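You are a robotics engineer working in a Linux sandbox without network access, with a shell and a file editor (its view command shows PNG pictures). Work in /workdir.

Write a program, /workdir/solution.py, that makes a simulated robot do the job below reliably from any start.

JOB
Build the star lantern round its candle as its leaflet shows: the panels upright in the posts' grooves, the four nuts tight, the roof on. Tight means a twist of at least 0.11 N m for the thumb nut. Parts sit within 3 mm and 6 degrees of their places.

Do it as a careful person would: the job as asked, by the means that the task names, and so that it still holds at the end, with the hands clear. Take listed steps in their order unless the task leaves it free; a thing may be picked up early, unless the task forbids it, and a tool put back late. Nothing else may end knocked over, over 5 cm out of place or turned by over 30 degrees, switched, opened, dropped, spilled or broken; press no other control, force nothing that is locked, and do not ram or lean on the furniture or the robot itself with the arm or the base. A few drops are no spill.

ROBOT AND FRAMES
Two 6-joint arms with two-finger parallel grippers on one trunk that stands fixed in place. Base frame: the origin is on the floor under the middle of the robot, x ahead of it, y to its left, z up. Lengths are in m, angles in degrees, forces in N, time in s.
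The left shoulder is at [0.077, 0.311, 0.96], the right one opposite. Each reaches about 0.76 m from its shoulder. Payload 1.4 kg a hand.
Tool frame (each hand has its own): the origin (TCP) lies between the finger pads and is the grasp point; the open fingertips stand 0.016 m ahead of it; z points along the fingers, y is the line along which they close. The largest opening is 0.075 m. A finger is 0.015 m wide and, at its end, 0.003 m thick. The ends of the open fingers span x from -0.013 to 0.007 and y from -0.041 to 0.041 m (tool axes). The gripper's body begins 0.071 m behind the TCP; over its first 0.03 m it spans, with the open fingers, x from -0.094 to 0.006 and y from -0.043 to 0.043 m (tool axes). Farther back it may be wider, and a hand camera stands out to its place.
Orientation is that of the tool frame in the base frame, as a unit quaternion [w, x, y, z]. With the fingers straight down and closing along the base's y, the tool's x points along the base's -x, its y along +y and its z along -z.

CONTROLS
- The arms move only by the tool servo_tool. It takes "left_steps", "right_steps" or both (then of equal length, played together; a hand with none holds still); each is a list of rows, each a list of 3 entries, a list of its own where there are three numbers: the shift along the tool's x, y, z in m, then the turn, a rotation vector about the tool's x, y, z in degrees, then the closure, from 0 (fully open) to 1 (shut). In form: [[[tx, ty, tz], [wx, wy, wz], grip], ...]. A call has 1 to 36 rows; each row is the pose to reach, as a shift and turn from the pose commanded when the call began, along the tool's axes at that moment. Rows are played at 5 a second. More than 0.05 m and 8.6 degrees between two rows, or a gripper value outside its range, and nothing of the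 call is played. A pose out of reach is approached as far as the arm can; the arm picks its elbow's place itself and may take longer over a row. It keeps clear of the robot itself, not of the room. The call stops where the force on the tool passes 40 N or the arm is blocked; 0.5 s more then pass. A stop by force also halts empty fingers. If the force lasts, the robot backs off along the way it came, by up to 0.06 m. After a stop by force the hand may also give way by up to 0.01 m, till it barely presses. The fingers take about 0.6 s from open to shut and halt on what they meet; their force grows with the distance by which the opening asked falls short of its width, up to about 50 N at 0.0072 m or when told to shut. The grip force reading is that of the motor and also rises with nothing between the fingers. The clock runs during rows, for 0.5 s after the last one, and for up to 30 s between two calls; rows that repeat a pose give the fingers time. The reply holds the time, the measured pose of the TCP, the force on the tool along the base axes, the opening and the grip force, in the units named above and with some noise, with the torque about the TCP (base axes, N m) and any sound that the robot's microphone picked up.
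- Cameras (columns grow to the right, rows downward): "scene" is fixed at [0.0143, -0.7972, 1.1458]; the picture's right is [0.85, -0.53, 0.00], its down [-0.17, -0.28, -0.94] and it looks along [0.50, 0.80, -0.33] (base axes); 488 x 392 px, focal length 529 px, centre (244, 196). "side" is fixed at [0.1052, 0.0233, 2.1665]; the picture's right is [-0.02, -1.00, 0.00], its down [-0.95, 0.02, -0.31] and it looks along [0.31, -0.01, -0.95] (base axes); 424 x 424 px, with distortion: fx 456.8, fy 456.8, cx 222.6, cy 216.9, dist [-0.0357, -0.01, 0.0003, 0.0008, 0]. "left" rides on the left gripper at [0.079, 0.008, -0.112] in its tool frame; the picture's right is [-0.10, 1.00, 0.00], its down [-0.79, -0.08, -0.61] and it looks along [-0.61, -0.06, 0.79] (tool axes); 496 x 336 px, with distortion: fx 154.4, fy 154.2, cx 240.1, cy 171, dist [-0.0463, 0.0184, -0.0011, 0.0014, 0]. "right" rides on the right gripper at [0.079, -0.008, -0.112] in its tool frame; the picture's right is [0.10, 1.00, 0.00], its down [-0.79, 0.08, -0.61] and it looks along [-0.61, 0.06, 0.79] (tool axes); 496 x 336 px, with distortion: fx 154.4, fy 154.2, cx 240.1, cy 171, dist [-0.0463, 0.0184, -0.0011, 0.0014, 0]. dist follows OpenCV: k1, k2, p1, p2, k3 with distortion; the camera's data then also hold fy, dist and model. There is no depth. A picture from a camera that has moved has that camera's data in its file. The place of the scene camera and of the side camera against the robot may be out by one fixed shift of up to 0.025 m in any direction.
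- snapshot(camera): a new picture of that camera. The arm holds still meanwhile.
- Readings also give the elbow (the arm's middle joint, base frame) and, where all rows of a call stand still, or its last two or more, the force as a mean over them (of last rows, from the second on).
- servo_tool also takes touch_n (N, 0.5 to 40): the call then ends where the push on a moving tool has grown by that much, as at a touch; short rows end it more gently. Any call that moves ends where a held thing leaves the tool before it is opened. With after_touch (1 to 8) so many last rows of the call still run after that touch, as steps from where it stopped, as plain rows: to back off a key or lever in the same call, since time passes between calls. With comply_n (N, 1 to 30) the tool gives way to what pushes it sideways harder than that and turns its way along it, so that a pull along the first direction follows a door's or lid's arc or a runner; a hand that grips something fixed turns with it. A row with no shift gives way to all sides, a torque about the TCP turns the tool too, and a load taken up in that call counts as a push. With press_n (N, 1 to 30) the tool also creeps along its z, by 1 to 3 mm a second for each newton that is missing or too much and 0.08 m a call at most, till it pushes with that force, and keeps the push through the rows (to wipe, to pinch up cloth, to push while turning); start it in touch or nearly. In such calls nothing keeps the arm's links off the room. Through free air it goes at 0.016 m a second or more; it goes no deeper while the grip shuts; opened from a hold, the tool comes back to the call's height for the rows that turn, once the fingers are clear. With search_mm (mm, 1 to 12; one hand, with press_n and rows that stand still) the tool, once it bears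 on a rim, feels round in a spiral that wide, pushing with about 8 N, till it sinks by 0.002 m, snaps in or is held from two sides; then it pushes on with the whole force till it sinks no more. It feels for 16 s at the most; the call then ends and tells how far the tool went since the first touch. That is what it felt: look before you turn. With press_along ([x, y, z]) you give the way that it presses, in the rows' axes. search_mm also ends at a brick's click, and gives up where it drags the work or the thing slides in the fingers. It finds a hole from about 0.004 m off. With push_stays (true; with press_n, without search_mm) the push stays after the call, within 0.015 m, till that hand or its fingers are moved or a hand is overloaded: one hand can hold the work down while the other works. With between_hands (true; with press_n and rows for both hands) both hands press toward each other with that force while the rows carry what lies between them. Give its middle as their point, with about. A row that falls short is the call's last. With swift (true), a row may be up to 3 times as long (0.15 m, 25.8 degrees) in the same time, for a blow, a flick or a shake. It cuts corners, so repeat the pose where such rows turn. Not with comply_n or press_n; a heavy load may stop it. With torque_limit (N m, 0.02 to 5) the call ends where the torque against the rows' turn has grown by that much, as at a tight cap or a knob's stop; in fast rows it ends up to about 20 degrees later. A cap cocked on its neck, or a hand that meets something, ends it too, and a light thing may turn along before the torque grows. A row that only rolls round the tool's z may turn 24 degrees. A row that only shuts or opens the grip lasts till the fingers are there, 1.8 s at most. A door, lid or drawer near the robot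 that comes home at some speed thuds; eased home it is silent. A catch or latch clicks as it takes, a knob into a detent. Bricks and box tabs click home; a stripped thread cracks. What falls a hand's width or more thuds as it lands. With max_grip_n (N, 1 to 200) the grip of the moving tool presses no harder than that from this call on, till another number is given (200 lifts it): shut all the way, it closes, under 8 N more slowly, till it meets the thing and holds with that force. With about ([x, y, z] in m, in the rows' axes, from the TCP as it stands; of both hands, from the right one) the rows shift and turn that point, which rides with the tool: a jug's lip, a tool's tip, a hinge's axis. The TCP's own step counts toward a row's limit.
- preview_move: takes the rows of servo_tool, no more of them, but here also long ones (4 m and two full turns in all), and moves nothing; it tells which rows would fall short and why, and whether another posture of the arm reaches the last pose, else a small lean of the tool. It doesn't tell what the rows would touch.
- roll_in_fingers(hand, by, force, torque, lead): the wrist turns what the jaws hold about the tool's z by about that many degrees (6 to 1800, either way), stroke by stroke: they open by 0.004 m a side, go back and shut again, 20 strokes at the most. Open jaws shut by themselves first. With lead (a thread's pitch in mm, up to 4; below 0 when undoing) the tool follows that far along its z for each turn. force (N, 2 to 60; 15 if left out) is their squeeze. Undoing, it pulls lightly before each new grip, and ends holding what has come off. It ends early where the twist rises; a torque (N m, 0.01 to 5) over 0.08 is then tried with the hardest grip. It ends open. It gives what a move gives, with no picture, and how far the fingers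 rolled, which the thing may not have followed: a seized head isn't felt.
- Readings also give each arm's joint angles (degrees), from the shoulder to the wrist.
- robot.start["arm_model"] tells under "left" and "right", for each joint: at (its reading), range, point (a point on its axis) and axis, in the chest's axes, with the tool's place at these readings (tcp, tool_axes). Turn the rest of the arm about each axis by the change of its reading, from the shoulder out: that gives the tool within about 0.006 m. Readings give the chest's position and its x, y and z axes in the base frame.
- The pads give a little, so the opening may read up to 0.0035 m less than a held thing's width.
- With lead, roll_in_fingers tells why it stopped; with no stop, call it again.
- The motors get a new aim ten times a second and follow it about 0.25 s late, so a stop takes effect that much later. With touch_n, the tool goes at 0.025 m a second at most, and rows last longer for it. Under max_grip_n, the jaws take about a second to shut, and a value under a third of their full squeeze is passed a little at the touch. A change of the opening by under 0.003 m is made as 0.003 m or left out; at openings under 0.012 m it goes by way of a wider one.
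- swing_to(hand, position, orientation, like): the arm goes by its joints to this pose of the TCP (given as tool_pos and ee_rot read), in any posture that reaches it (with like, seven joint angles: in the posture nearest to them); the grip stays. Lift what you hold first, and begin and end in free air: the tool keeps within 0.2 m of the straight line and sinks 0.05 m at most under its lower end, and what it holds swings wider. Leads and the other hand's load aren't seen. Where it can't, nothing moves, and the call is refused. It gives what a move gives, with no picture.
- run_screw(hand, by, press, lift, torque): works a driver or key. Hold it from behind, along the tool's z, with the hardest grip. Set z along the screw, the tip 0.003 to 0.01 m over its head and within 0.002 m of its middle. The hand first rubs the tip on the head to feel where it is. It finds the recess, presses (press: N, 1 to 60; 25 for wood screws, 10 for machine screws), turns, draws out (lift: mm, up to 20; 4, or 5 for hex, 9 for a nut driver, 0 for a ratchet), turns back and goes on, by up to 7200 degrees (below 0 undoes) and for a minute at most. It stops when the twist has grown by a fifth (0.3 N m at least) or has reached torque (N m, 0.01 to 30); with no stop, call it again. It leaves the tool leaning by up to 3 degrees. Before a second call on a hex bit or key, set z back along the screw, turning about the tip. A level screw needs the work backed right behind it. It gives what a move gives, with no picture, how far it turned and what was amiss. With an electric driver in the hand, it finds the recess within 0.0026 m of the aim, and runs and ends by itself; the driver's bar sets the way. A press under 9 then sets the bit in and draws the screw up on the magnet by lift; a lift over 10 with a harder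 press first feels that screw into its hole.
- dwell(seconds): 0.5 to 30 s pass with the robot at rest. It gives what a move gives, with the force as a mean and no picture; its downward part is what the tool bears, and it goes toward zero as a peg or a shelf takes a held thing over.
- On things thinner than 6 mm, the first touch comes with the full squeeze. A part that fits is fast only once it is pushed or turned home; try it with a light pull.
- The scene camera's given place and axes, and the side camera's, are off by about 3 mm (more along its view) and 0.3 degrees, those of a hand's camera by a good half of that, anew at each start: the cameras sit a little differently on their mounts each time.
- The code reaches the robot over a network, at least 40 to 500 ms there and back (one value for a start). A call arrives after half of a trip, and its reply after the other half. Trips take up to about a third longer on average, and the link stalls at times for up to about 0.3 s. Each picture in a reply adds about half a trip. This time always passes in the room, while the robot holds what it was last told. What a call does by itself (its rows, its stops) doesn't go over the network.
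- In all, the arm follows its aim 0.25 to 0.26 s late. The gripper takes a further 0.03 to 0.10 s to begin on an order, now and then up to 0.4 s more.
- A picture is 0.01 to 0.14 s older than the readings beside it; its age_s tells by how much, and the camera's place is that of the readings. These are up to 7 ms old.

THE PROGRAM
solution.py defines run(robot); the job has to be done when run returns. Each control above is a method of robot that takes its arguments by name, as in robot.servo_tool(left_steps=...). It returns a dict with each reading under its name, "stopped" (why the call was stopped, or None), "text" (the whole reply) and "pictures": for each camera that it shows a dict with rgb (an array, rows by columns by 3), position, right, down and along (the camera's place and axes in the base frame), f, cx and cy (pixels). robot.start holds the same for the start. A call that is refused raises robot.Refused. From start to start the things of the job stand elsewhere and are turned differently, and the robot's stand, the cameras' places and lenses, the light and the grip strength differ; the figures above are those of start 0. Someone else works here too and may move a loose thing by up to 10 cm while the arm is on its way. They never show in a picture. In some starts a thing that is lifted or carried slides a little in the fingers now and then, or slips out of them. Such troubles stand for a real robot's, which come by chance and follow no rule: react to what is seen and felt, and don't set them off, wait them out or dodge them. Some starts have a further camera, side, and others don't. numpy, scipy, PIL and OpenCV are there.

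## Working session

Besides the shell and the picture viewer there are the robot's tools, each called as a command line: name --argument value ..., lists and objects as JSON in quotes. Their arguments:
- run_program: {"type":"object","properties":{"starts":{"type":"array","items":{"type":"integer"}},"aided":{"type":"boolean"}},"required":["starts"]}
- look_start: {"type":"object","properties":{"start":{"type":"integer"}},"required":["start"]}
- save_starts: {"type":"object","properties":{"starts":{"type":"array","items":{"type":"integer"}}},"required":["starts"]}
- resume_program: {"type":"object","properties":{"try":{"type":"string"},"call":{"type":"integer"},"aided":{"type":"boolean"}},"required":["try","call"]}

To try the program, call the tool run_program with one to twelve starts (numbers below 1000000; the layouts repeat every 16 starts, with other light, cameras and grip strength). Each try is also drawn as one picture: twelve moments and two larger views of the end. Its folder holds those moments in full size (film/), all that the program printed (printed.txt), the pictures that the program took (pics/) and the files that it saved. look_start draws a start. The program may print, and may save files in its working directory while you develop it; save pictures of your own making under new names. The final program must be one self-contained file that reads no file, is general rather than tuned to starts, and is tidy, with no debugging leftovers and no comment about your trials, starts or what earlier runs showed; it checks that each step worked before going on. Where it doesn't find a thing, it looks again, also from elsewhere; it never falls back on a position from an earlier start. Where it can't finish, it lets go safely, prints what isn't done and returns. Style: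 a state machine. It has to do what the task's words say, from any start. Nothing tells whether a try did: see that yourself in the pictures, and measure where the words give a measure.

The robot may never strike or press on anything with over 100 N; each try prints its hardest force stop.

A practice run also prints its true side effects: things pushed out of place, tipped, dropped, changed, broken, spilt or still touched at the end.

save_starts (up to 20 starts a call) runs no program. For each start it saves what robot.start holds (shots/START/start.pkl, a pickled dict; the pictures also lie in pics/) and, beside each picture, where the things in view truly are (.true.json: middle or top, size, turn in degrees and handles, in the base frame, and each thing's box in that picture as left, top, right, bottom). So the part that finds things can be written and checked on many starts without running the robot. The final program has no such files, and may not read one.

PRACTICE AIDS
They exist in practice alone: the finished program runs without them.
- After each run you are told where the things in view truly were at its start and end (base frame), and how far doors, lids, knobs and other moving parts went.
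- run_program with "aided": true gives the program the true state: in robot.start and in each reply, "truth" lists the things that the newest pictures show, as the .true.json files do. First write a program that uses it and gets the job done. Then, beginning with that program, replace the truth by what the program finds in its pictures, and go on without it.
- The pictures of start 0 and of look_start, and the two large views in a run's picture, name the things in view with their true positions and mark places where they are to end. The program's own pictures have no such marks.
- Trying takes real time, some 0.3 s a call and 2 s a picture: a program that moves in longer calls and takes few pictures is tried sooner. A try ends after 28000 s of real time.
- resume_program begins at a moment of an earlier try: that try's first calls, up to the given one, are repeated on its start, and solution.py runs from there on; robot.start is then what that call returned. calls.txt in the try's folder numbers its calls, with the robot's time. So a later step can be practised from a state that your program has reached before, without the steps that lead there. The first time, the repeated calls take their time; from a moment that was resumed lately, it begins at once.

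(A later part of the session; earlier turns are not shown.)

```bash
cd /workdir && cat src/j_job.py
```

```text
# ---------------------------------------------------------------- the job

STEPS = ("cup", "candle", "post", "panel", "frame", "nut", "roof")
SQUEEZE = {"base": 200, "cup": 15, "candle": 15, "post": 25, "panel": 25, "frame": 40, "nut": 15, "roof": 20}
PRESS_SPOTS = {"candle": [(11, 0, 40)], "panel": [(0, 0, 80)], "roof": [(0, 0, 44)],
               "frame": [(x, y, FRAME_HEIGHT) for x, y in circle(ROD, n=4)]}
NUT_TRAVEL = SEATING["nut"][0] - (FRAME_FLOOR + FRAME_HEIGHT) * MM
TABLE_WINDOW = np.array([(-0.212, -0.56), (0.18, 0.56)])
MOST_SETBACKS, MOST_PLANS = 8, 10

# How a part may creep or slide between the pads, and how it may be pushed about where it lies.
CREEP = np.r_[np.array([1, 0.05, 1]) * MM, np.array([0.1, 2, 0.05]) * DEG]
SLIDE = np.r_[np.array([5, 0.1, 5]) * MM, np.array([0.3, 8, 0.2]) * DEG]
PUSH = spread(5, 6, 0.1, 0.1)

# The right arm's first looks: a point on the mat in mm, the tool's tilt, side lean and roll, the camera's height.
FIRST_LOOKS = ((-130, -110, 0, 0, 0, 0.97), (-120, -330, -5, 0, 0, 0.96), (-20, -330, 15, 0, 80, 0.97),
               (40, -260, 20, 0, 0, 0.96), (-20, -200, 15, 0, -80, 0.96), (40, -40, 20, 0, 0, 0.96),
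               (-60, -20, 10, 15, 50, 0.95), (-100, -200, 10, -15, -40, 0.95))
SEARCH_SPOTS = np.array([(x, y) for y in (440, -440, 260, -260, 90, -90) for x in (90, -110)]) * MM


def landmarks(shape, T):
    return apply(T, shape.tips[::max(len(shape.tips) // 8, 1)])


class Job:
    """The state machine. Each state is a method that returns the name of the next one."""

    def __init__(self, robot):
        self.world = World(robot.start)
        self.rig = Rig(robot, self.world)
        self.thing = self.move = self.site = None
        self.setbacks, self.plans, self.pressed = collections.Counter(), collections.Counter(), set()
        self.in_the_way, self.quitting = [], False
        self.turned = 0.0

    def step(self, state):
        """Runs one state. A setback leads to recover, and too many of them to the end."""
        try:
            return getattr(self, state)()
        except (Trouble, self.rig.robot.Refused) as trouble:
            print(f"setback in {state}: {trouble}")
        if self.quitting:
            return {"finish": None, "let_go": "finish"}.get(state, "let_go")
        self.setbacks[self.thing] += 1
        self.quitting = self.setbacks[self.thing] > MOST_SETBACKS
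        return "survey" if state == "survey" and not self.quitting else "recover"

    # ---- moving about and looking

    def park(self, arm):
        if not self.rig.travel(arm, PARKED - np.r_[arm.side * 5 * DEG, np.zeros(5)]):
            raise Trouble(f"the {arm.name} arm finds no way back")

    def reach(self, arm, T, later=()):
        """Takes an arm to a pose. The other one gives way, also for the poses that come later."""
        other, qs = self.world.other(arm), [self.rig.posture(arm, each) for each in (T, *later)]
        near = any(gap_between(*body, *part, 0.04) < 0.04 for q in qs for body in arm.bodies(q) for part in other.bodies())
        if near or not self.rig.travel(arm, qs[0]):
            self.park(other)
            if not self.rig.travel(arm, qs[0]):
                raise Trouble("there is no free way")

    def gaze(self, arm, points, before=(), busy=(), distance=0.16):
        """Turns an arm's camera to the points, and tells whether it could."""
        qs = itertools.islice(viewpoints(self.world, arm, points, before, busy, distance), 5)
        return any(self.rig.travel(arm, q) for q in qs)

    def views_of(self, points, count, distance):
        """Pictures of the points from so many sides, taken by the nearer empty hand."""
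        middle, views = np.mean(points, axis=0), []
        arm = min(self.world.arms, key=lambda arm: norm(arm.shoulder[:3, 3] - middle) + bool(arm.width))
        other = self.world.other(arm)
        if min(shape.distance(apply(inv(T), points)).min() for shape, T in other.bodies()) < 0.13:
            self.park(other)
        for _ in range(count):
            if self.gaze(arm, points, [view.eye for view in views], distance=distance):
                views += self.rig.look(arm)
            else:
                self.park(other)
        return views

    def confirm(self, thing, views):
        """Makes sure that a part is where it was, or near there."""
        edges, tones = self.world.follow(thing, views, PUSH)
        if edges + tones < 0.6:
            self.world.lose(thing)
            raise Trouble(f"the {thing.kind} is not where it was")

    def watch(self, *eyes):
        """Looks, and follows the held part if it has slid in the fingers."""
        views = self.rig.look(*eyes)
        self.world.follow(self.thing, views, SLIDE)
        return views

    def seek(self, thing):
        """Looks for a missing part round where it was last seen, then all over the table."""
        world, spots, views, before = self.world, list(SEARCH_SPOTS), [], thing.last_seen
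        if before is not None:
            place = apply(before, thing.shape.centre)[:2]
            spots = [np.clip(place, *TABLE_WINDOW)] + sorted(spots, key=lambda spot: norm(spot - place))
        thing.searches += 1
        world.veils = [block_shape((-215, -560, -9), (180, 560, thing.shape.high[2] / MM), 200)]
        try:
            for spot in spots:
                points = apply(world.mat.T, np.c_[spot + np.array(circle(0.05, n=6)), np.full(6, 0.02)])
                views = views[-6:] + self.views_of(points, 2 if views else 3, 0.19)
                window = np.clip([spot - 0.15, spot + 0.15], *TABLE_WINDOW)
                Finder(world, views).find([thing], *window, max(1.0 - 0.1 * thing.searches, 0.7))
                if thing.known:
                    break
            else:
                raise Trouble(f"a {thing.kind} is nowhere to be seen")
        finally:
            world.veils = []
        if thing is world.base and before is not None:
            quarters = np.round(wrap(yaw_of(before) - yaw_of(thing.local)) / (np.pi / 2))
            thing.local = thing.local @ pose(R=rot_z(quarters * np.pi / 2))

    def sight_in_seat(self, views, lowest, highest):
        """Looks for the part between two heights over its seat, and tells whether it is there."""
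        world, thing, goal = self.world, self.thing, self.move.goal
        poses = [shifted(goal.T, UP * high) for high in np.arange(lowest, highest, 1.5 * MM)]
        merits = [merit(views, thing.shape, T, world.screens(thing)) for T in poses]
        best = max(range(len(poses)), key=lambda k: merits[k][0] * (1 if k else 1.1))
        if merits[best][1] < 0.12 or sum(merits[best][1:]) < 0.65:
            return False
        world.put(thing, poses[best], spread(0.7, 2, 1, 1.5))
        world.hand_over(thing, goal.carrier)
        thing.seat = goal.seat
        world.observe(views, 3)
        return True

    # ---- states: finding and choosing

    def orient(self):
        """Finds the mat in the first pictures, or else from where the hands park."""
        world, rig, pictures = self.world, self.rig, self.rig.robot.start["pictures"]
        views = [world.view(pictures[arm.name], arm) for arm in world.arms]
        views += [View(picture) for name, picture in pictures.items() if name not in HANDS]
        for swing in (0, 15, -15, None):
            T = find_mat(views)
            if T is not None:
                world.put(world.mat, T, MAT_DOUBT)
                return "survey"
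            for arm in world.arms * (swing is not None):
                rig.play(arm, rig.glide(arm, arm.q, PARKED + np.array([swing, 0, 0, -25, 0, 0]) * DEG))
                views.append(rig.snap(arm))
        print("not done: everything, since the mat is nowhere to be seen")
        return None

    def survey(self):
        """Looks over the mat with both hands, learns the arms' errors, and finds the parts."""
        world, rig = self.world, self.rig
        views = [rig.snap(arm) for arm in world.arms]
        self.park(world.arms[0])
        for arm in world.arms[::-1]:
            for x, y, tilt, side, roll, height in FIRST_LOOKS:
                point = apply(world.mat.T, np.array([x, -arm.side * y, 0]) * MM)
                heading = np.arctan2(*(point - arm.shoulder[:3, 3])[1::-1])
                for more in range(0, 40, 5):
                    R = (rot_z(heading) @ rot_y(np.pi - (tilt + more) * DEG)
                         @ rot_x(-arm.side * side * DEG) @ rot_z(-arm.side * roll * DEG))
                    ray, mount = R @ [-0.3, 0, 0.95], R @ arm.mount[:3, 3]
                    q = arm.solve(pose(point - (point[2] - mount[2] - height) / ray[2] * ray - mount, R))
                    if not np.isnan(q[0]) and Space(world, arm).gap(q, 0.03) > 0.029 and rig.travel(arm, q):
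                        views.append(rig.snap(arm))
                        break
            self.park(arm)
        world.fit_mounts(views)
        world.calibrate([views], 40)
        world.calibrate([[view] for view in views], 4)
        large = ("panel", "frame", "roof", "base")
        for kinds in (large, ("post", "candle", "cup", "nut") + large):
            for kind in kinds:
                missing = [thing for thing in world.things if thing.kind == kind and not thing.known]
                if missing:
                    Finder(world, views[2:]).find(missing, *TABLE_WINDOW, 0.9)
            world.calibrate([views], 6)
            world.calibrate([[view] for view in views], 4)
        return "choose"

    def choose(self):
        """Picks the next part: first what it takes to get the base within reach, then by the leaflet."""
        world, self.move = self.world, None
        undone = [thing for thing in world.things[1:] if thing is not world.base and not thing.done]
        if self.quitting or not undone:
            return "finish"
        for self.thing in [world.base] + undone:
            if self.thing.local is None and (self.thing is world.base or not self.thing.searches):
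                return "search"
        self.site, self.in_the_way = None, []
        if not any(post.done for post in world.parts("post")) and self.plans[world.base] < 3:
            self.site, self.in_the_way = work_spot(world)
        if self.site:
            self.thing = (self.in_the_way + [world.base])[0]
        else:
            kind = min((thing.kind for thing in undone), key=STEPS.index)
            self.thing = min((thing for thing in undone if thing.kind == kind), key=lambda thing: (
                not thing.known, thing.known and norm(thing.middle - world.arms[0].shoulder[:3, 3]) + self.setbacks[thing] // 2))
        return "inspect" if self.thing.known else "search"

    def search(self):
        self.seek(self.thing)
        return "choose"

    def inspect(self):
        """Looks at the part from two sides, and settles how it lies."""
        world, thing = self.world, self.thing
        views = self.views_of(landmarks(thing.shape, thing.T), 2, 0.14)
        if thing.kind in ("post", "cup", "nut"):
            world.lose(thing)
            middle = apply(thing.last_seen, thing.shape.centre)[:2]
            Finder(world, views).find([thing], middle - 0.02, middle + 0.02, 0.7)
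            if not thing.known:
                raise Trouble(f"the {thing.kind} is not where it was")
        else:
            self.confirm(thing, views)
        return "plan"

    def plan(self):
        """Plans the way to a seat or, failing that, to a place from where there may be one."""
        world, thing = self.world, self.thing
        self.plans[thing] += 1
        if self.plans[thing] > MOST_PLANS:
            self.quitting = True
            return "finish"
        if thing is world.base:
            choices = [[Goal(world.mat, self.site.local @ pose(R=rot_z(k * np.pi / 2))) for k in range(4)]]
        else:
            choices = [] if thing in self.in_the_way else [seats(world, thing.kind)]
            choices += [rests(world, thing, rest, (self.site or world.base).local)
                        for rest, _ in RESTS[thing.kind][thing.kind == "panel":]]
        for goals in choices:
            self.move = plan_move(world, thing, goals) if goals else None
            if self.move:
                return "take"
        raise Trouble(f"no way to move the {thing.kind}")

    # ---- states: moving a part

    def take(self):
        world, rig, move = self.world, self.rig, self.move
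        arm, thing = move.arm, move.thing
        T = thing.T @ move.taken
        rig.fingers(arm, move.opening)
        self.reach(arm, shifted(T, -T[:3, 2] * BACK), [T])
        self.confirm(thing, rig.look(arm))
        if norm(thing.middle - apply(move.source.T, thing.shape.centre)) > 5 * MM:
            return "choose"
        move.begun = True
        if move.opening - move.width < 8 * MM:
            self.steer(arm, lambda: thing.T @ move.taken @ pose((0, 0, -0.018)), 0.6 * MM)
        self.steer(arm, lambda: thing.T @ move.taken, 1.5 * MM)
        rig.grip(arm, SQUEEZE[thing.kind])
        if abs(arm.width - move.width) > min(4 * MM, 0.6 * move.width):
            raise Trouble(f"the {thing.kind} is not in the fingers")
        world.hand_over(thing, arm)
        pinch = apply(thing.local, apply(move.held, move.pinch))
        turn = rot_log(move.held[:3, :3].T @ thing.local[:3, :3].T) * [1, 0, move.width < 0.05]
        thing.local = pose(pinch * [1, 0, 1], rot_exp(turn)) @ shifted(thing.local, -pinch)
        world.forget(thing.states, np.zeros(6))
        world.loosen(thing, np.r_[np.array([1, 0.3, 1]) * MM, np.array([0.3, 3, 0.2 if move.width < 0.05 else 2]) * DEG], pinch)
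        lifted = shifted(arm.tool(), UP * move.lift)
        rig.line(arm, shifted(lifted, 4 * MM * UP), step=4 * MM)
        for _ in range(3):
            rig.line(arm, lifted, UPRIGHT)
            rig.weigh(arm, 0.8)
            if arm.tool()[2, 3] > lifted[2, 3] - 3 * MM:
                self.watch(arm)
                return "carry"
        rig.line(arm, shifted(lifted, -UP * move.lift))
        world.lose(thing)
        raise Trouble(f"the {thing.kind} does not come up")

    def steer(self, arm, target, tolerance):
        """Brings the empty hand, by sight, to a pose that follows what it sees."""
        for _ in range(3):
            self.rig.line(arm, target(), GENTLE)
            self.rig.look(arm)
            if (np.abs((inv(target()) @ arm.tool())[:3, 3]) < [1.5 * MM, tolerance, 1.5 * MM]).all():
                return

    def holding(self, high):
        """The tool's pose that has the part by so much over its goal."""
        return shifted(self.move.goal.T, UP * high) @ inv(self.thing.local)

    def height(self):
        return (self.thing.T - self.move.goal.T)[2, 3]

    def slid_too_far(self):
        """Whether the part has slid so far in the fingers that they would be in its way into the seat."""
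        move = self.move
        slide = offset(inv(move.held), self.thing.local)
        if move.goal.seat is None or (norm(slide[:3]) < 4 * MM and norm(slide[3:]) < 6 * DEG):
            return False
        move.held = inv(self.thing.local)
        return np.isinf(move.rate_placing(Space(self.world, move.arm, [self.thing], alone=True)))

    def carry(self):
        move = self.move
        if self.slid_too_far():
            move.turn_back()
        self.reach(move.arm, self.holding(move.rise), [self.holding(move.stop)])
        return "align" if move.entry else "put"

    def put(self):
        """Sets the part down on the mat."""
        self.watch(self.move.arm)
        self.rig.line(self.move.arm, self.holding(-1 * MM), GENTLE, 3 * MM)
        return "release"

    def observers(self):
        """Brings the free hand's camera to the mouth of the seat. Returns the arms that see it."""
        move, other = self.move, self.world.other(self.move.arm)
        foot = move.thing.shape.tips[move.thing.shape.tips[:, 2] < 2 * MM]
        points = apply(shifted(move.goal.T, UP * (move.entry + 4 * MM)), foot[::max(len(foot) // 6, 1)])
        busy = [body for high in (move.entry + 4 * MM, move.stop, move.rise)
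                for body in move.arm.bodies(self.rig.posture(move.arm, self.holding(high)))]
        own = (self.holding(move.entry) @ move.arm.eye())[:3, 3]
        return [move.arm] + [other] * self.gaze(other, points, [own], busy, 0.14)

    def align(self):
        """Steers the part to just over the mouth of its seat, by sight."""
        world, rig, move = self.world, self.rig, self.move
        arm, thing, high = move.arm, move.thing, move.entry + 4 * MM
        move.eyes = self.observers()
        world.loosen(thing, CREEP, move.pinch)
        views = self.watch(*move.eyes)
        if move.goal.seat is not None and not any(panel.done for panel in world.parts("panel")):
            self.confirm(world.base, views)
        if self.slid_too_far():
            move.turn_back()
            return "carry"
        if move.rise > move.entry + 30 * MM:
            rig.line(arm, self.holding(move.entry + 20 * MM), step=7 * MM)
            self.watch(*move.eyes)
        shake, tolerance = FULL, (0.6 if thing.kind in ("panel", "nut", "frame") else 0.9) * MM
        for attempt in range(6):
            T = self.holding(high)
            if shake is UPRIGHT:
                q = np.where(UPRIGHT > 0, rig.posture(arm, T), rig.commanded(arm))
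                T = arm.tool(q + arm.errors[PLAY] * LASTING)
            rig.line(arm, T, shake)
            rig.weigh(arm, 1 / (attempt + 2))
            self.watch(*move.eyes)
            miss = offset(shifted(move.goal.T, UP * high), thing.T)
            ahead, aside = (rot_z(-arm.q[0]) @ miss[:3])[:2]
            shake = UPRIGHT if abs(aside) < 0.8 * tolerance and norm(miss[3:]) < 0.8 * DEG else FULL
            if shake is UPRIGHT and np.hypot(ahead, aside) < tolerance * (1 + attempt / 4):
                break
        if norm(miss[:2]) > 2.5 * MM:
            raise Trouble(f"the {thing.kind} does not come to rest over its seat")
        return "thread" if thing.kind == "nut" else "insert"

    def sink(self, low, radii, slack):
        """Lets the part down to a height over its seat: straight, or in circles of the radii in mm."""
        rig, arm = self.rig, self.move.arm
        for attempt, radius in enumerate(radii):
            high, seated = self.height(), self.holding(0)
            if radius is None:
                rig.line(arm, shifted(seated, UP * low), GENTLE, 4 * MM, fade=low < 0)
            elif radius == 0:
                rig.line(arm, shifted(rig.aimed(arm), UP * (low - high)), UPRIGHT)
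            else:
                if high - (rig.aimed(arm) - seated)[2, 3] > 2 * MM:
                    rig.line(arm, shifted(seated, UP * (high + 3 * MM)))
                rig.stir(arm, shifted(seated, UP * max(low, high - 9 * MM)), radius * MM)
            if attempt in (1, len(radii) - 1) and self.height() > max(low, 0) + slack:
                self.watch(*self.move.eyes)
            if self.height() < max(low, 0) + slack:
                return
        raise Trouble(f"the {self.thing.kind} does not go in")

    def insert(self):
        """Slides the part into its seat, and makes sure by the depth that it went in."""
        world, move, kind = self.world, self.move, self.thing.kind
        if move.entry > 10 * MM:
            self.sink(move.entry - 6 * MM, (0, 0.8, 1.2, 1.6, 2.2) if kind == "panel" else (1.0, 1.5, 2.2), 3.3 * MM)
            last = max(move.stop, 7 * MM)
            for low in np.linspace(move.entry - 6 * MM, last, int(max(move.entry - last - 7 * MM, 0) / 0.035 + 1.99))[1:]:
                self.sink(low, (None, 1.2), 7 * MM)
        if not move.stop:
            self.sink(-2.5 * MM, (1.2, 1.6, 2.2, 1.6) if kind in ("post", "cup", "roof") else (None, 1.2, 2.0), 1.5 * MM)
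        world.loosen(world.base, spread(1, 1, 0, 0))
        world.loosen(self.thing, CREEP, move.pinch)
        self.watch(*move.eyes)
        return "release"

    def open_hand(self):
        move = self.move
        if self.thing.held:
            self.world.hand_over(self.thing, move.goal.carrier)
        if move.arm.width:
            move.arm.droop, move.arm.width = np.zeros(6), 0.0
            self.rig.play(move.arm, [move.arm.q])
        self.rig.fingers(move.arm, move.parting)
        self.rig.steady(move.arm)

    def release(self):
        """Lets go and draws back. A panel that was held by its edges slides down the last part of its grooves."""
        world, rig, move = self.world, self.rig, self.move
        arm, thing = move.arm, move.thing
        self.open_hand()
        thing.seat = move.goal.seat
        world.loosen(thing, spread(1, 2, 1, 2))
        rig.line(arm, shifted(rig.aimed(arm), move.retreat), step=7 * MM)
        if move.stop:
            world.lose(thing)
        views = rig.look(*world.arms)
        if move.stop and not self.sight_in_seat(views, 0, move.stop + 8 * MM):
            raise Trouble(f"the {thing.kind} is not in its seat")
        return "choose" if thing.seat is None else "check"

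    def check(self):
        """Judges by the last look whether the part has come home."""
        thing, goal = self.thing, self.move.goal
        if thing.kind == "nut" and not thing.done:
            return "screw"
        miss = offset(goal.T, thing.T)
        if thing.kind == "nut" or (norm(miss[:2]) < 3 * MM and miss[2] < 2.2 * MM and tilt_of(thing.T) < 5 * DEG):
            thing.done = True
            return "choose"
        if thing.kind in PRESS_SPOTS and self.move not in self.pressed:
            return "press"
        thing.seat = None
        self.world.hand_over(thing, self.world.mat)
        self.move = None
        raise Trouble(f"the {thing.kind} has not come home")

    def press(self):
        """Pushes a part that stands too high down with the tips of the shut fingers."""
        world, rig, thing = self.world, self.rig, self.thing
        self.pressed.add(self.move)
        depth = max(self.height(), 0)
        point = max(apply(thing.T, np.array(PRESS_SPOTS[thing.kind]) * MM), key=lambda point: point[2])
        found = plan_press(world, thing, point, depth)
        if found:
            arm, T = found
            rig.fingers(arm, 0)
            self.reach(arm, shifted(T, 0.025 * UP), [T])
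            self.steer(arm, lambda: shifted(T, 5 * MM * UP), 1.5 * MM)
            rig.line(arm, shifted(T, -UP * (depth + 6 * MM)), GENTLE, 3 * MM)
            rig.line(arm, shifted(T, 0.04 * UP), step=7 * MM)
            world.lose(thing)
            if not self.sight_in_seat(rig.look(*world.arms), 0, depth + 5 * MM):
                raise Trouble(f"the {thing.kind} is not in its seat")
        return "check"

    # ---- states: the nuts

    def round_nut(self, high, held):
        """The tool's poses round the rod, by the angle that it is turned on."""
        T = shifted(self.move.goal.T, UP * high)
        return lambda angle: T @ pose(R=rot_z(-angle)) @ held

    def free_turn(self, path):
        """The widest range of angles over which the hand can follow a path round the rod."""
        arm, space = self.move.arm, Space(self.world, self.move.arm, [self.thing], alone=True)

        def free(angle):
            q = arm.solve(path(angle))
            return strain(q) < TURNING_STRAIN and space.gaps(arm.bodies(q, self.move.parting), 3 * MM).min() > MM

        angles = np.arange(-240, 241, 6) * DEG
        runs = [list(run) for fine, run in itertools.groupby(angles, free) if fine]
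        return [(run[0], run[-1]) for run in runs]

    def thread(self):
        """Sets the nut on the rod's tip and gives it its first turn."""
        world, rig, move = self.world, self.rig, self.move
        arm, nut = move.arm, move.thing
        rig.stir(arm, self.holding(-2.5 * MM), 1.0 * MM)
        self.watch(*move.eyes)
        self.park(world.other(arm))
        path = self.round_nut(-3 * MM, inv(nut.local))
        self.turned = max([last for first, last in self.free_turn(path) if first < 15 * DEG], default=0)
        if self.turned < 45 * DEG:
            raise Trouble("there is no room to turn the nut")
        rig.turn(arm, path, 0, self.turned, 12 * DEG)
        self.open_hand()
        nut.seat = move.goal.seat
        move.held, move.parting = move.taken, move.opened(5 * MM)
        rig.fingers(arm, move.parting)
        move.strokes = 0
        return "screw"

    def come_round_nut(self):
        """Takes the open hand back to the start of a stroke, and looks. Returns the stroke's first and last angle."""
        world, rig, move = self.world, self.rig, self.move
        arm, nut = move.arm, move.thing

        def path():
            return self.round_nut(1 * MM - NUT_TRAVEL, move.held)

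        first, last = max(self.free_turn(path()), key=lambda run: run[1] - run[0], default=(0, 0))
        if last - first < 45 * DEG:
            raise Trouble("there is no room to turn the nut")
        if norm((path()(0) - arm.tool())[:3, 3]) > 0.015:
            rig.fingers(arm, move.parting)
            self.reach(arm, shifted(path()(first), 0.03 * UP), [path()(angle) for angle in np.linspace(first, last, 5)])
            rig.look(arm)
            rig.line(arm, path()(first), GENTLE)
        else:
            now = self.turned + wrap(yaw_of(path()(self.turned) @ inv(arm.tool())))
            rig.turn(arm, path(), now, first, 22 * DEG)
        world.loosen(world.base, spread(1.5, 1.5, 0, 0))
        nut.local = shifted(move.goal.local, UP * self.height())
        world.forget(nut.states, spread(0.3, 0, 1, 0.5))
        views = rig.look(arm)
        world.follow(world.base, views, PUSH)
        if sum(merit(views, nut.shape, nut.T, world.screens(nut))[1:]) < 0.45:
            raise Trouble("the nut is not on its rod")
        if norm((path()(first) - arm.tool())[:2, 3]) > 2 * MM:
            rig.line(arm, path()(first), GENTLE)
        self.turned = first
        return path(), first, last

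    def screw(self):
        """One stroke with a light grip, which slips before the lantern would turn along."""
        rig, move = self.rig, self.move
        path, first, last = self.come_round_nut()
        if self.height() < 0.8 * MM - NUT_TRAVEL and move.strokes_down > 1:
            return "tighten"
        move.strokes_down += self.height() < 0.8 * MM - NUT_TRAVEL
        move.strokes += 1
        if move.strokes > 45:
            raise Trouble("the nut does not run down")
        rig.grip(move.arm, 9)
        self.turned = last
        with contextlib.suppress(Stopped):
            rig.turn(move.arm, path, first, last, 14 * DEG, torque_limit=0.08)
        self.open_hand()
        return "screw"

    def tighten(self):
        self.thing.done = True
        return "release"

    # ---- states: setbacks and the end

    def recover(self):
        """Gets clear after a setback, and finds out how things stand."""
        world, rig, move, thing = self.world, self.rig, self.move, self.thing
        world.loosen(world.mat, spread(2, 0.4, 0, 0))
        if move is None or not move.begun:
            return "choose"
        arm = move.arm
        if world.base.known and thing is not world.base:
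            world.loosen(world.base, spread(2, 2, 0, 0))
        if thing.held and arm.holds:
            if not world.base.known:
                self.seek(world.base)
            elif norm((thing.T - move.goal.T)[:2, 3]) < 0.015 and self.height() < move.rise:
                rig.line(arm, shifted(arm.tool(), UP * (move.rise - self.height())), GENTLE, fade=False)
            world.loosen(thing, 2 * CREEP, move.pinch)
            self.watch(arm)
            if self.quitting or self.setbacks[thing] % 3 == 0:
                move.turn_back()
            return "carry"
        at_seat = move.goal.seat is not None and world.base.known and norm((move.goal.T @ move.held - arm.tool())[:2, 3]) < 0.03
        world.lose(thing)
        self.move = None
        arm.droop, arm.width = np.zeros(6), 0.0
        rig.play(arm, [arm.q])
        rig.fingers(arm, move.parting if at_seat else move.opening)
        back = shifted(arm.tool(), move.retreat if at_seat else -BACK * arm.tool()[:3, 2])
        if not np.isnan(arm.solve(back)[0]):
            rig.line(arm, back, step=7 * MM)
        if at_seat:
            self.move = move
            views = self.views_of(landmarks(thing.shape, move.goal.T), 2, 0.14)
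            if self.sight_in_seat(views, -NUT_TRAVEL * (thing.kind == "nut"), move.entry + 2 * MM):
                return "check"
        return "choose"

    def let_go(self):
        """Lets a part that cannot be put back down on whatever lies under it."""
        for arm in self.world.arms:
            for thing in [thing for thing in self.world.parts() if thing.carrier is arm]:
                drop = apply(thing.T, thing.shape.tips)[:, 2].min() - self.world.mat.T[2, 3]
                with contextlib.suppress(Trouble):
                    self.rig.line(arm, shifted(arm.tool(), -UP * drop), touch_n=5)
                self.world.hand_over(thing, self.world.mat)
            if arm.width:
                self.rig.fingers(arm, min(arm.width + 0.012, 0.075))
                self.rig.line(arm, shifted(arm.tool(), 0.04 * UP))
        return "finish"

    def finish(self):
        """Tells what is not done, and takes the hands away."""
        undone = collections.Counter(thing.kind for thing in self.world.things[2:] if not thing.done)
        print("not done: " + ", ".join(f"{undone[kind]} {kind}" for kind in STEPS if undone[kind]) if undone
              else "the lantern is built")
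        self.quitting = True
        for arm in self.world.arms:
            with contextlib.suppress(Trouble):
                self.park(arm)
        return None


def run(robot):
    job, state = Job(robot), "orient"
    while state:
        state = job.step(state)
```

```bash
cd /workdir && cat tools/fake.py tools/p1.py tools/lib.py tools/ed.py tools/sh.py tools/tr2.py; python tools/tr2.py | head -80; ls runs
```

```text
# fake.py faultrate layouts... : kinematic dry run of the state machine, perception stubbed
exec(open('/workdir/tools/p1.py').read().split("def do(")[0])
import traceback,builtins,resource
V=int(os.environ.get('V',0));O=[]
def print(*a): O.append('{'+' '.join(map(str,a))+'}')
class Refused(Exception): pass
class Fake:
    Refused=Refused
    def __init__(s,st,rate,seed):
        s.start=st;s.r=dict(st);s.aim={h:read_pose(st,h) for h in HANDS};s.t=0;s.rate=rate;s.rng=np.random.default_rng(seed);s.empty=False;s.n=0;s.lies={}
    def reply(s,stop=None):
        r=dict(s.r);r['stopped']=stop
        for h in HANDS:
            x,y,z,w=Rotation.from_matrix(s.aim[h][:3,:3]).as_quat();r[h+'_tool_pos']=s.aim[h][:3,3];r[h+'_ee_rot']=[w,x,y,z]
        return r
    def swing_to(s,hand,position,orientation,like):
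        assert len(like)==7;json.dumps([position,orientation,like]);w,x,y,z=orientation;s.aim[hand]=pose(position,Rotation.from_quat([x,y,z,w]).as_matrix());return s.reply()
    def roll_in_fingers(s,hand,**k): s.r[hand+'_finger_gap']=.025;r=s.reply();r['text']='';return r
    def dwell(s,**k): return s.reply()
    def snapshot(s,camera): s.t+=.7;s.n+=1;return {'pictures':{camera:None}}
    def servo_tool(s,swift=False,**k):
        h=[h for h in HANDS if h+'_steps' in k][0];rows=k[h+'_steps'];json.dumps(k);assert 0<len(rows)<=36;s.t+=.2*len(rows)+.7;s.n+=1
        P=[np.eye(4)]+[pose(r[0],rot_exp(np.array(r[1])*DEG)) for r in rows];m=3 if swift else 1
        for a,b in zip(P,P[1:]):
            d=offset(a,b);assert norm(d[:3])<.05*m and norm(d[3:])<8.6*DEG*m,('row too long',d)
        arm=s.job.world.arms[HANDS.index(h)];q=joint_angles(arm.shoulder,s.aim[h]@np.array(P))
        if not((q>LIMITS[:,0]-2*DEG)&(q<LIMITS[:,1]+2*DEG)).all(): O.append('{LIMIT}')
        s.aim[h]=s.aim[h]@P[-1];g=rows[-1][2];assert 0<=g<=1;mv=s.job.move;key=h+'_finger_gap'
        if g<1: s.r[key]=.075*(1-g)
        elif 'max_grip_n' in k: s.r[key]=mv.width-.0005
        elif not arm.width: s.r[key]=0
        if s.rng.random()<s.rate and s.state not in('survey','finish'):
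            t=s.job.thing
            if arm.width and t.held and t.kind!='base' and s.rng.random()<.7:
                s.r[key]=0;O.append('SLIP');w=s.job.world;rest=RESTS[t.kind][s.rng.integers(t.kind=='panel',len(RESTS[t.kind]))][0]
                for _ in range(999):
                    T=w.dropped(t.kind,rot_z(s.rng.uniform(0,6.3))@rest,np.clip(apply(inv(w.mat.T),t.middle)[:2]+s.rng.normal(0,.07,2),(-.16,-.36),(.08,.36)))
                    if T[2,3]<.05 and Space(w,arm,alone=True).gaps([(t.shape,w.mat.T@shifted(T,UP*.006))],.005).min()>.004 and w.ground(apply(T,t.shape.tips)).max()<=0: break
                s.lies[t]=T;O.append(f'tilt{np.degrees(tilt_of(T)):.0f}')
                return s.reply('slip')
            O.append('STOP');return s.reply('stop')
        return s.reply()
class FV:
    def __init__(s,arm): s.eye=(arm.tool()@arm.eye())[:3,3];s.arm=arm
World.view=lambda w,p,arm:FV(arm)
def observe(w,views,widest=40):
    if R.state=='screw' and R.job.thing.known and not R.job.thing.held:
        t=R.job.thing;t.local[2,3]=max(t.local[2,3]-.002,.107)
World.observe=observe;World.follow=lambda *a:(.5,.8)
def merit(views,shape,T,screens): return (0,0,0) if R.job.thing in R.lies else (100-T[2,3]*10,.5,.8)
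def find(f,things,low,high,needed):
    t=things[0];T=R.lies.pop(t,t.last_seen)
    if T is not None: f.world.put(t,f.mat@T,FLAT)
Finder.find=find
rate=float(sys.argv[1])
for s in map(int,sys.argv[2:]):
    t0=time.time();O.clear();st=pickle.load(open(f'/workdir/shots/{s%16}/start.pkl','rb'));R=Fake(st,rate,s);job=R.job=Job(R);w=job.world=job.rig.world=world_of(s%16)
    for a in w.arms: a.aim=R.aim[a.name]=link_frames(a.shoulder,a.q)[-1];a.mount=inv(read_pose(st,a.name))@camera_pose(st['pictures'][a.name])
    n=[t for t in w.things if not t.known]
    for t in n:
        for x,y in itertools.product((-100,-60,-140,0),(-200,-150,-250,200,-300,-100,0)):
            T=w.mat.T@pose((x*MM,y*MM,0))
            if all(gap_between(t.shape,T,o.shape,o.T,.03)>=.03 for o in w.parts()): w.put(t,T,FLAT);break
    state='choose'
    try:
        while state:
            R.state=state;m=job.move
            if state=='take':
                P=m.thing.T@m.taken;Q=m.goal.T@m.held;sl=np.degrees(norm(offset(m.taken,m.held)[3:]))
                O.append(f'{m.thing.kind[:4]}{"~" if m.goal.seat is None else m.goal.seat}{m.arm.name[0].upper()}({np.degrees(np.arccos(-P[2,2])):.0f}/{np.degrees(np.arccos(-Q[2,2])):.0f})'+(f's{sl:.0f}' if sl>1 else '')+(f'E{m.stop*1e3:.0f}' if m.stop else ''))
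            if V: O.append(state)
            old=state;state=job.step(state)
            if old=='thread' and state=='screw': O.append(f'<{np.degrees(job.turned):.0f}>')
    except Exception: O.append(traceback.format_exc()[-1100:])
    builtins.print(s,*O,f'| t={R.t:.0f} n={R.n} cpu={time.time()-t0:.0f} mem={resource.getrusage(0).ru_maxrss>>10}',flush=True)
exec(open('/workdir/tools/lib.py').read())
def world_of(s):
    st=pickle.load(open(f'/workdir/shots/{s}/start.pkl','rb'));T={}
    for f in glob.glob(f'/workdir/shots/{s}/pics/*.true.json'):
        for t in json.load(open(f))['things']: T[(t['name'],tuple(t['centre']))]=t
    tr=list(T.values());w=World(st);w.put(w.mat,truth_mat(tr),spread(1,1))
    for t in tr:
        k=KIND[t['name']];th=[x for x in w.things if x.kind==k and not x.known][0];c=apply(inv(w.mat.T),t['centre']);R=rot_z(t['yaw']*DEG-yaw_of(w.mat.T))
        if t['tilt']>80: R=R@rot_x(np.pi/2)
        elif t['tilt']>5: R=rot_exp(np.array([0,-1.,0] if abs(c[0])>.17 else [-np.sign(c[1]),0,0])*t['tilt']*DEG)@R
        w.put(th,w.mat.T@w.dropped(k,R,c),spread(1,1))
    for a in w.arms: a.q=PARKED.copy();a.errors[:]=0
    return w
def do(w,c,m):
    t=m.thing;a=m.arm;P=t.T@m.taken;Q=m.goal.T@m.held
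    o=f'{t.kind[:4]}{"" if m.goal.seat is None else m.goal.seat}{a.name[0].upper()}{c:.0f}({np.degrees(np.arccos(-P[2,2])):.0f}/{np.degrees(np.arccos(-Q[2,2])):.0f})'
    sl=np.degrees(norm(offset(m.taken,m.held)[3:]))
    if sl>1: o+=f's{sl:.0f}'
    if m.width>.07: o+='EDGE'
    t.carrier,t.local,t.seat=m.goal.carrier,m.goal.local,m.goal.seat
    return o
def relay(w,t,site):
    for R,_ in RESTS[t.kind]:
        c,m=plan_move(w,t,rests(w,t,R,site))
        if m: return '~'+do(w,c,m)
    return 'NORELAY-'+t.kind
if __name__=='__main__':
  for s in map(int,sys.argv[1:]):
    w=world_of(s);t0=time.time();g,bl=work_spots(w)[0];o=[f'{s}: spot {g.T[:2,3].round(3)} {np.degrees(yaw_of(g.T)):.0f} c{g.cost:.1f}']
    for t in bl: o.append(relay(w,t,g.local))
    c,m=plan_move(w,w.base,[Goal(w.mat,g.local@pose(R=rot_z(k*np.pi/2))) for k in range(4)]);o.append(do(w,c,m) if m else 'NOBASE')
    for k in ['cup','candle']+['post']*4+['panel']*4+['frame']+['nut']*len(w.parts('nut'))+['roof']:
        for att in range(3):
            L=sorted([t for t in w.parts(k) if t.seat is None],key=lambda t:norm(t.middle-w.arms[0].shoulder[:3,3]));t=L[0]
            c,m=plan_move(w,t,seats(w,k))
            if m: o.append(do(w,c,m));break
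            o.append(relay(w,t,w.base.local))
        else: o.append('FAIL');break
    print(*o,f't={time.time()-t0:.0f}',flush=True)
import glob,pickle,sys,time,json,os
for _f in sorted(glob.glob('/workdir/src/[a-y]_*.py')): exec(compile(open(_f).read(),_f,'exec'))
exec(open('/workdir/exp/pk.py').read())
sys.path.insert(0,'/workdir/tools')
from ld import sheet
np.set_printoptions(precision=3,suppress=True,linewidth=170)
def load(run):
    d=glob.glob(f'/workdir/runs/{run}')[0];f=open(d+'/log.pkl','rb');st=pickle.load(f);log=[]
    while True:
        try: log.append(pickle.load(f))
        except Exception: break
    return st,log
def shots(log): return [(k['camera'],r['pictures'][k['camera']]) for n,k,r in log if n=='snapshot']
KIND={'lantern base':'base','candle cup':'cup','battery candle':'candle','grooved post':'post','star panel':'panel','top frame':'frame','lantern roof':'roof','thumb nut':'nut'}
def truth_poses(tr):
    out=[]
    for t in tr:
        k=KIND[t['name']];R=rot_z(t['yaw']*DEG);c=np.array(t['centre'])
        out.append((k,pose(c-[0,0,t['size'][2]/2],R),t['tilt']))
    return out
def truth_mat(tr):
    fr=[t for t in tr if t['name']=='top frame'][0];y=(fr['yaw']+90)*DEG
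    return pose(np.r_[fr['centre'][:2],MAT_Z]-rot_z(y)@[.07,-.29,0],rot_z(y))
def draw(w,v,sc=2,things=None):
    im=cv2.resize(v.rgb,None,fx=sc,fy=sc,interpolation=cv2.INTER_CUBIC)
    for t in things or [t for t in w.things if t.known]:
        o=Outline(v,t.shape,t.T,v.screens+w.screens(t),1.5)
        if len(o):
            for uv,d,s in zip(o.uv,o.shift,o.strength):
                cv2.circle(im,tuple(np.round(((uv+.5)*sc-.5)*16).astype(int)),12,(0,255,255) if abs(d)<.7 and s>.1 else (255,0,255),-1,cv2.LINE_AA,4)
    return im
def sub(f,*pairs):
    import glob
    f=glob.glob(f"/workdir/src/{f}_*.py")[0] if len(f)==1 else f
    s=open(f).read()
    for a,b in pairs:
        assert s.count(a)==1,(f,a,s.count(a))
        s=s.replace(a,b)
    open(f,"w").write(s)
def cut(f,a,b,new):
    import glob
    f=glob.glob(f"/workdir/src/{f}_*.py")[0] if len(f)==1 else f
    s=open(f).read();i=s.index(a);j=s.index(b,i) if b else len(s)
    open(f,"w").write(s[:i]+new+s[j:])
# sh.py run cols half scale calls... : pictures with overlays, cropped round the current thing (half=0: whole); n or n:x,y ; suffix r = raw
exec(open('/workdir/tools/lib.py').read())
def stream(f):
    f=open(f,'rb')
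    while True:
        try: yield pickle.load(f)
        except Exception: return
def looks(run,want=None):
    d=f'/workdir/runs/{run}';n0=int(open(d+'/first.txt').read()) if os.path.exists(d+'/first.txt') else 0
    P={e[0]:e for e in stream(d+'/poses.pkl')}
    for n,e in enumerate(stream(d+'/log.pkl')):
        if n and e[0]=='snapshot' and (want is None or n+n0 in want):
            v=View(e[2]['pictures'][e[1]['camera']]);p=P.get(n+n0)
            if not p: yield n+n0,v,[],None,None;continue
            _,name,v.T,things,arms,state,cur,known=p;k=HANDS.index(name);v.name=name
            v.screens=[(gripper_shape(round(o/MM)),F[6],1.5*MM) for F,o in arms]+[(CAMERA,arms[1-k][0][6],3*MM)]
            yield n+n0,v,things,(sum(known[:cur]) if cur is not None and known[cur] else None),state
def others(things,i): return [(SHAPES[k],T,.2*MM) for j,(k,T) in enumerate(things) if j and j!=i]+[(STANDS,things[0][1],0)]
if __name__=='__main__':
    run,cols,half,sc=sys.argv[1],int(sys.argv[2]),int(sys.argv[3]),float(sys.argv[4]);ims=[]
    A=[(int(a.split(':')[0].rstrip('r')),a) for a in sys.argv[5:]];L={e[0]:e for e in looks(run,{n for n,_ in A})}
    for n,a in A:
        _,v,things,cur,state=L[n];im=cv2.resize(v.rgb,None,fx=sc,fy=sc,interpolation=cv2.INTER_CUBIC if sc>1 else cv2.INTER_AREA)
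        for i,(k,T) in enumerate(things if 'r' not in a else []):
            o=Outline(v,SHAPES[k],T,v.screens+others(things,i),1.5)
            if len(o):
                for uv,d,s in zip(o.uv,o.shift,o.strength):
                    cv2.circle(im,tuple(np.round(((uv+.5)*sc-.5)*16).astype(int)),9 if sc>1.5 else 4,(0,255,255) if abs(d)<.7 and s>.1 else (255,0,255),-1,cv2.LINE_AA,4)
        if half:
            c=np.array(list(map(int,a.split(':')[1].split(',')))) if ':' in a else v.project(apply(things[cur][1],SHAPES[things[cur][0]].centre*[1,1,.5]))[0] if cur is not None else v.size/2
            h=int(half*sc);x,y=np.clip((c*sc).astype(int),h,np.array(im.shape[1::-1])-h);im=im[y-h:y+h,x-h:x+h]
        ims.append(im)
    sheet(ims,cols,'/workdir/o.png',labels=[a for _,a in A])
import json,glob,pickle,sys
import numpy as np
for s in range(16):
    T={}
    for f in glob.glob(f'shots/{s}/pics/*.true.json'):
        for t in json.load(open(f))['things']:
            T[(t['name'],tuple(t['centre']))]=t
    d=pickle.load(open(f'shots/{s}/start.pkl','rb'))
    fr=[t for t in T.values() if t['name']=='top frame'][0]
    y=np.radians(fr['yaw']+90);R=np.array([[np.cos(y),-np.sin(y)],[np.sin(y),np.cos(y)]])
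    c=np.array(fr['centre'][:2])-R@[.07,-.29]
    o=f'{s} mat {c.round(3)} {fr["yaw"]+90:.0f} side={"side" in d["pictures"]} |'
    for k in sorted(T):
        t=T[k]
        if t['name'] in('grooved post','star panel','top frame'): continue
        o+=f' {t["name"].split()[-1]}({t["centre"][0]*1e3:.0f},{t["centre"][1]*1e3:.0f}'+(f',yaw{t["yaw"]%90:.0f}' if 'base' in t['name'] else '')+(f',T{t["tilt"]}' if t['tilt'] else '')+(',tbl' if t['foot_top_z'][0]<.745 else '')+')'
    print(o)
0 mat [ 0.535 -0.03 ] 0 side=True | candle(412,316) cup(430,-51) base(569,-149,yaw59) roof(430,-422,T14,tbl) nut(440,-296) nut(459,73) nut(460,-118)
1 mat [0.538 0.133] 2 side=True | candle(353,424) cup(430,345) base(569,148,yaw73) roof(419,-206) nut(372,289) nut(429,239) nut(509,46)
2 mat [0.485 0.02 ] 0 side=True | candle(615,444,T90,tbl) cup(326,250) base(505,20,yaw0) roof(424,-239) nut(325,122) nut(438,-310) nut(460,-75)
3 mat [ 0.488 -0.013] 1 side=True | candle(393,315) cup(299,91,T24,tbl) base(522,17,yaw73) roof(329,-203) nut(335,-317) nut(468,-215) nut(471,-131)
4 mat [0.531 0.123] 0 side=True | candle(363,113) cup(450,-70) base(475,140,yaw61) roof(411,-238) nut(414,-143) nut(525,7) nut(564,20)
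5 mat [0.535 0.12 ] 0 side=True | candle(401,133) cup(365,50) base(526,139,yaw38) roof(381,-195) nut(343,143,T35,tbl) nut(463,319) nut(505,-122)
6 mat [0.535 0.02 ] 0 side=True | candle(394,119) cup(390,339) base(580,39,yaw11) roof(451,-232) nut(338,-105,tbl) nut(431,-336) nut(435,-58)
7 mat [0.488 0.055] -1 side=True | candle(379,152) cup(412,388) base(529,13,yaw64) roof(350,-256) nut(347,-58) nut(363,43) nut(463,-266)
8 mat [ 0.477 -0.132] 0 side=True | candle(299,-203) cup(411,253,T27,tbl) base(517,-112,yaw56) roof(310,-468) nut(314,-311) nut(330,-76) nut(386,-347)
9 mat [ 0.529 -0.036] -1 side=True | candle(438,251) cup(385,-20) base(498,-19,yaw5) roof(538,-200) nut(386,-326) nut(453,-156) nut(553,91)
10 mat [0.53 0.06] 1 side=True | candle(460,170) cup(377,124) base(527,39,yaw68) roof(433,-194) nut(368,-114) nut(521,-72) nut(551,-315)
11 mat [0.385 0.17 ] 0 side=True | candle(254,115) cup(307,-1) base(422,205,yaw86) roof(339,-186) nut(186,-110,tbl) nut(274,-102) nut(384,57)
12 mat [ 0.48  -0.087] 1 side=True | candle(304,129) cup(305,-152) base(524,-116,yaw10) roof(447,-413) nut(345,-350) nut(372,-255) nut(385,-130)
13 mat [ 0.485 -0.08 ] 0 side=True | candle(326,243) cup(392,-94) base(509,-164,yaw84) roof(338,-373) nut(328,99) nut(452,-6) nut(482,-473,tbl)
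14 mat [ 0.527 -0.054] 0 side=True | candle(462,83) cup(406,6) base(561,-124,yaw65) roof(362,-362) nut(366,-139) nut(458,-296) nut(472,-334)
15 mat [ 0.542 -0.037] 1 side=True | candle(523,196) cup(426,256) base(503,-72,yaw88) roof(381,-336) nut(403,-438,T90,tbl) nut(455,44) nut(503,-197)
002_start2
003_start2
004_start18
004_start2
005_start18
006_start16
006_start17
006_start19
006_start20
006_start21
006_start22
006_start23
006_start24
006_start25
006_start26
006_start27
006_start34
007_start16
007_start19
007_start27
008_start19
008_start27
009_start19
010_start16
010_start25
011_start16
011_start25
012_start25
013_start25
```

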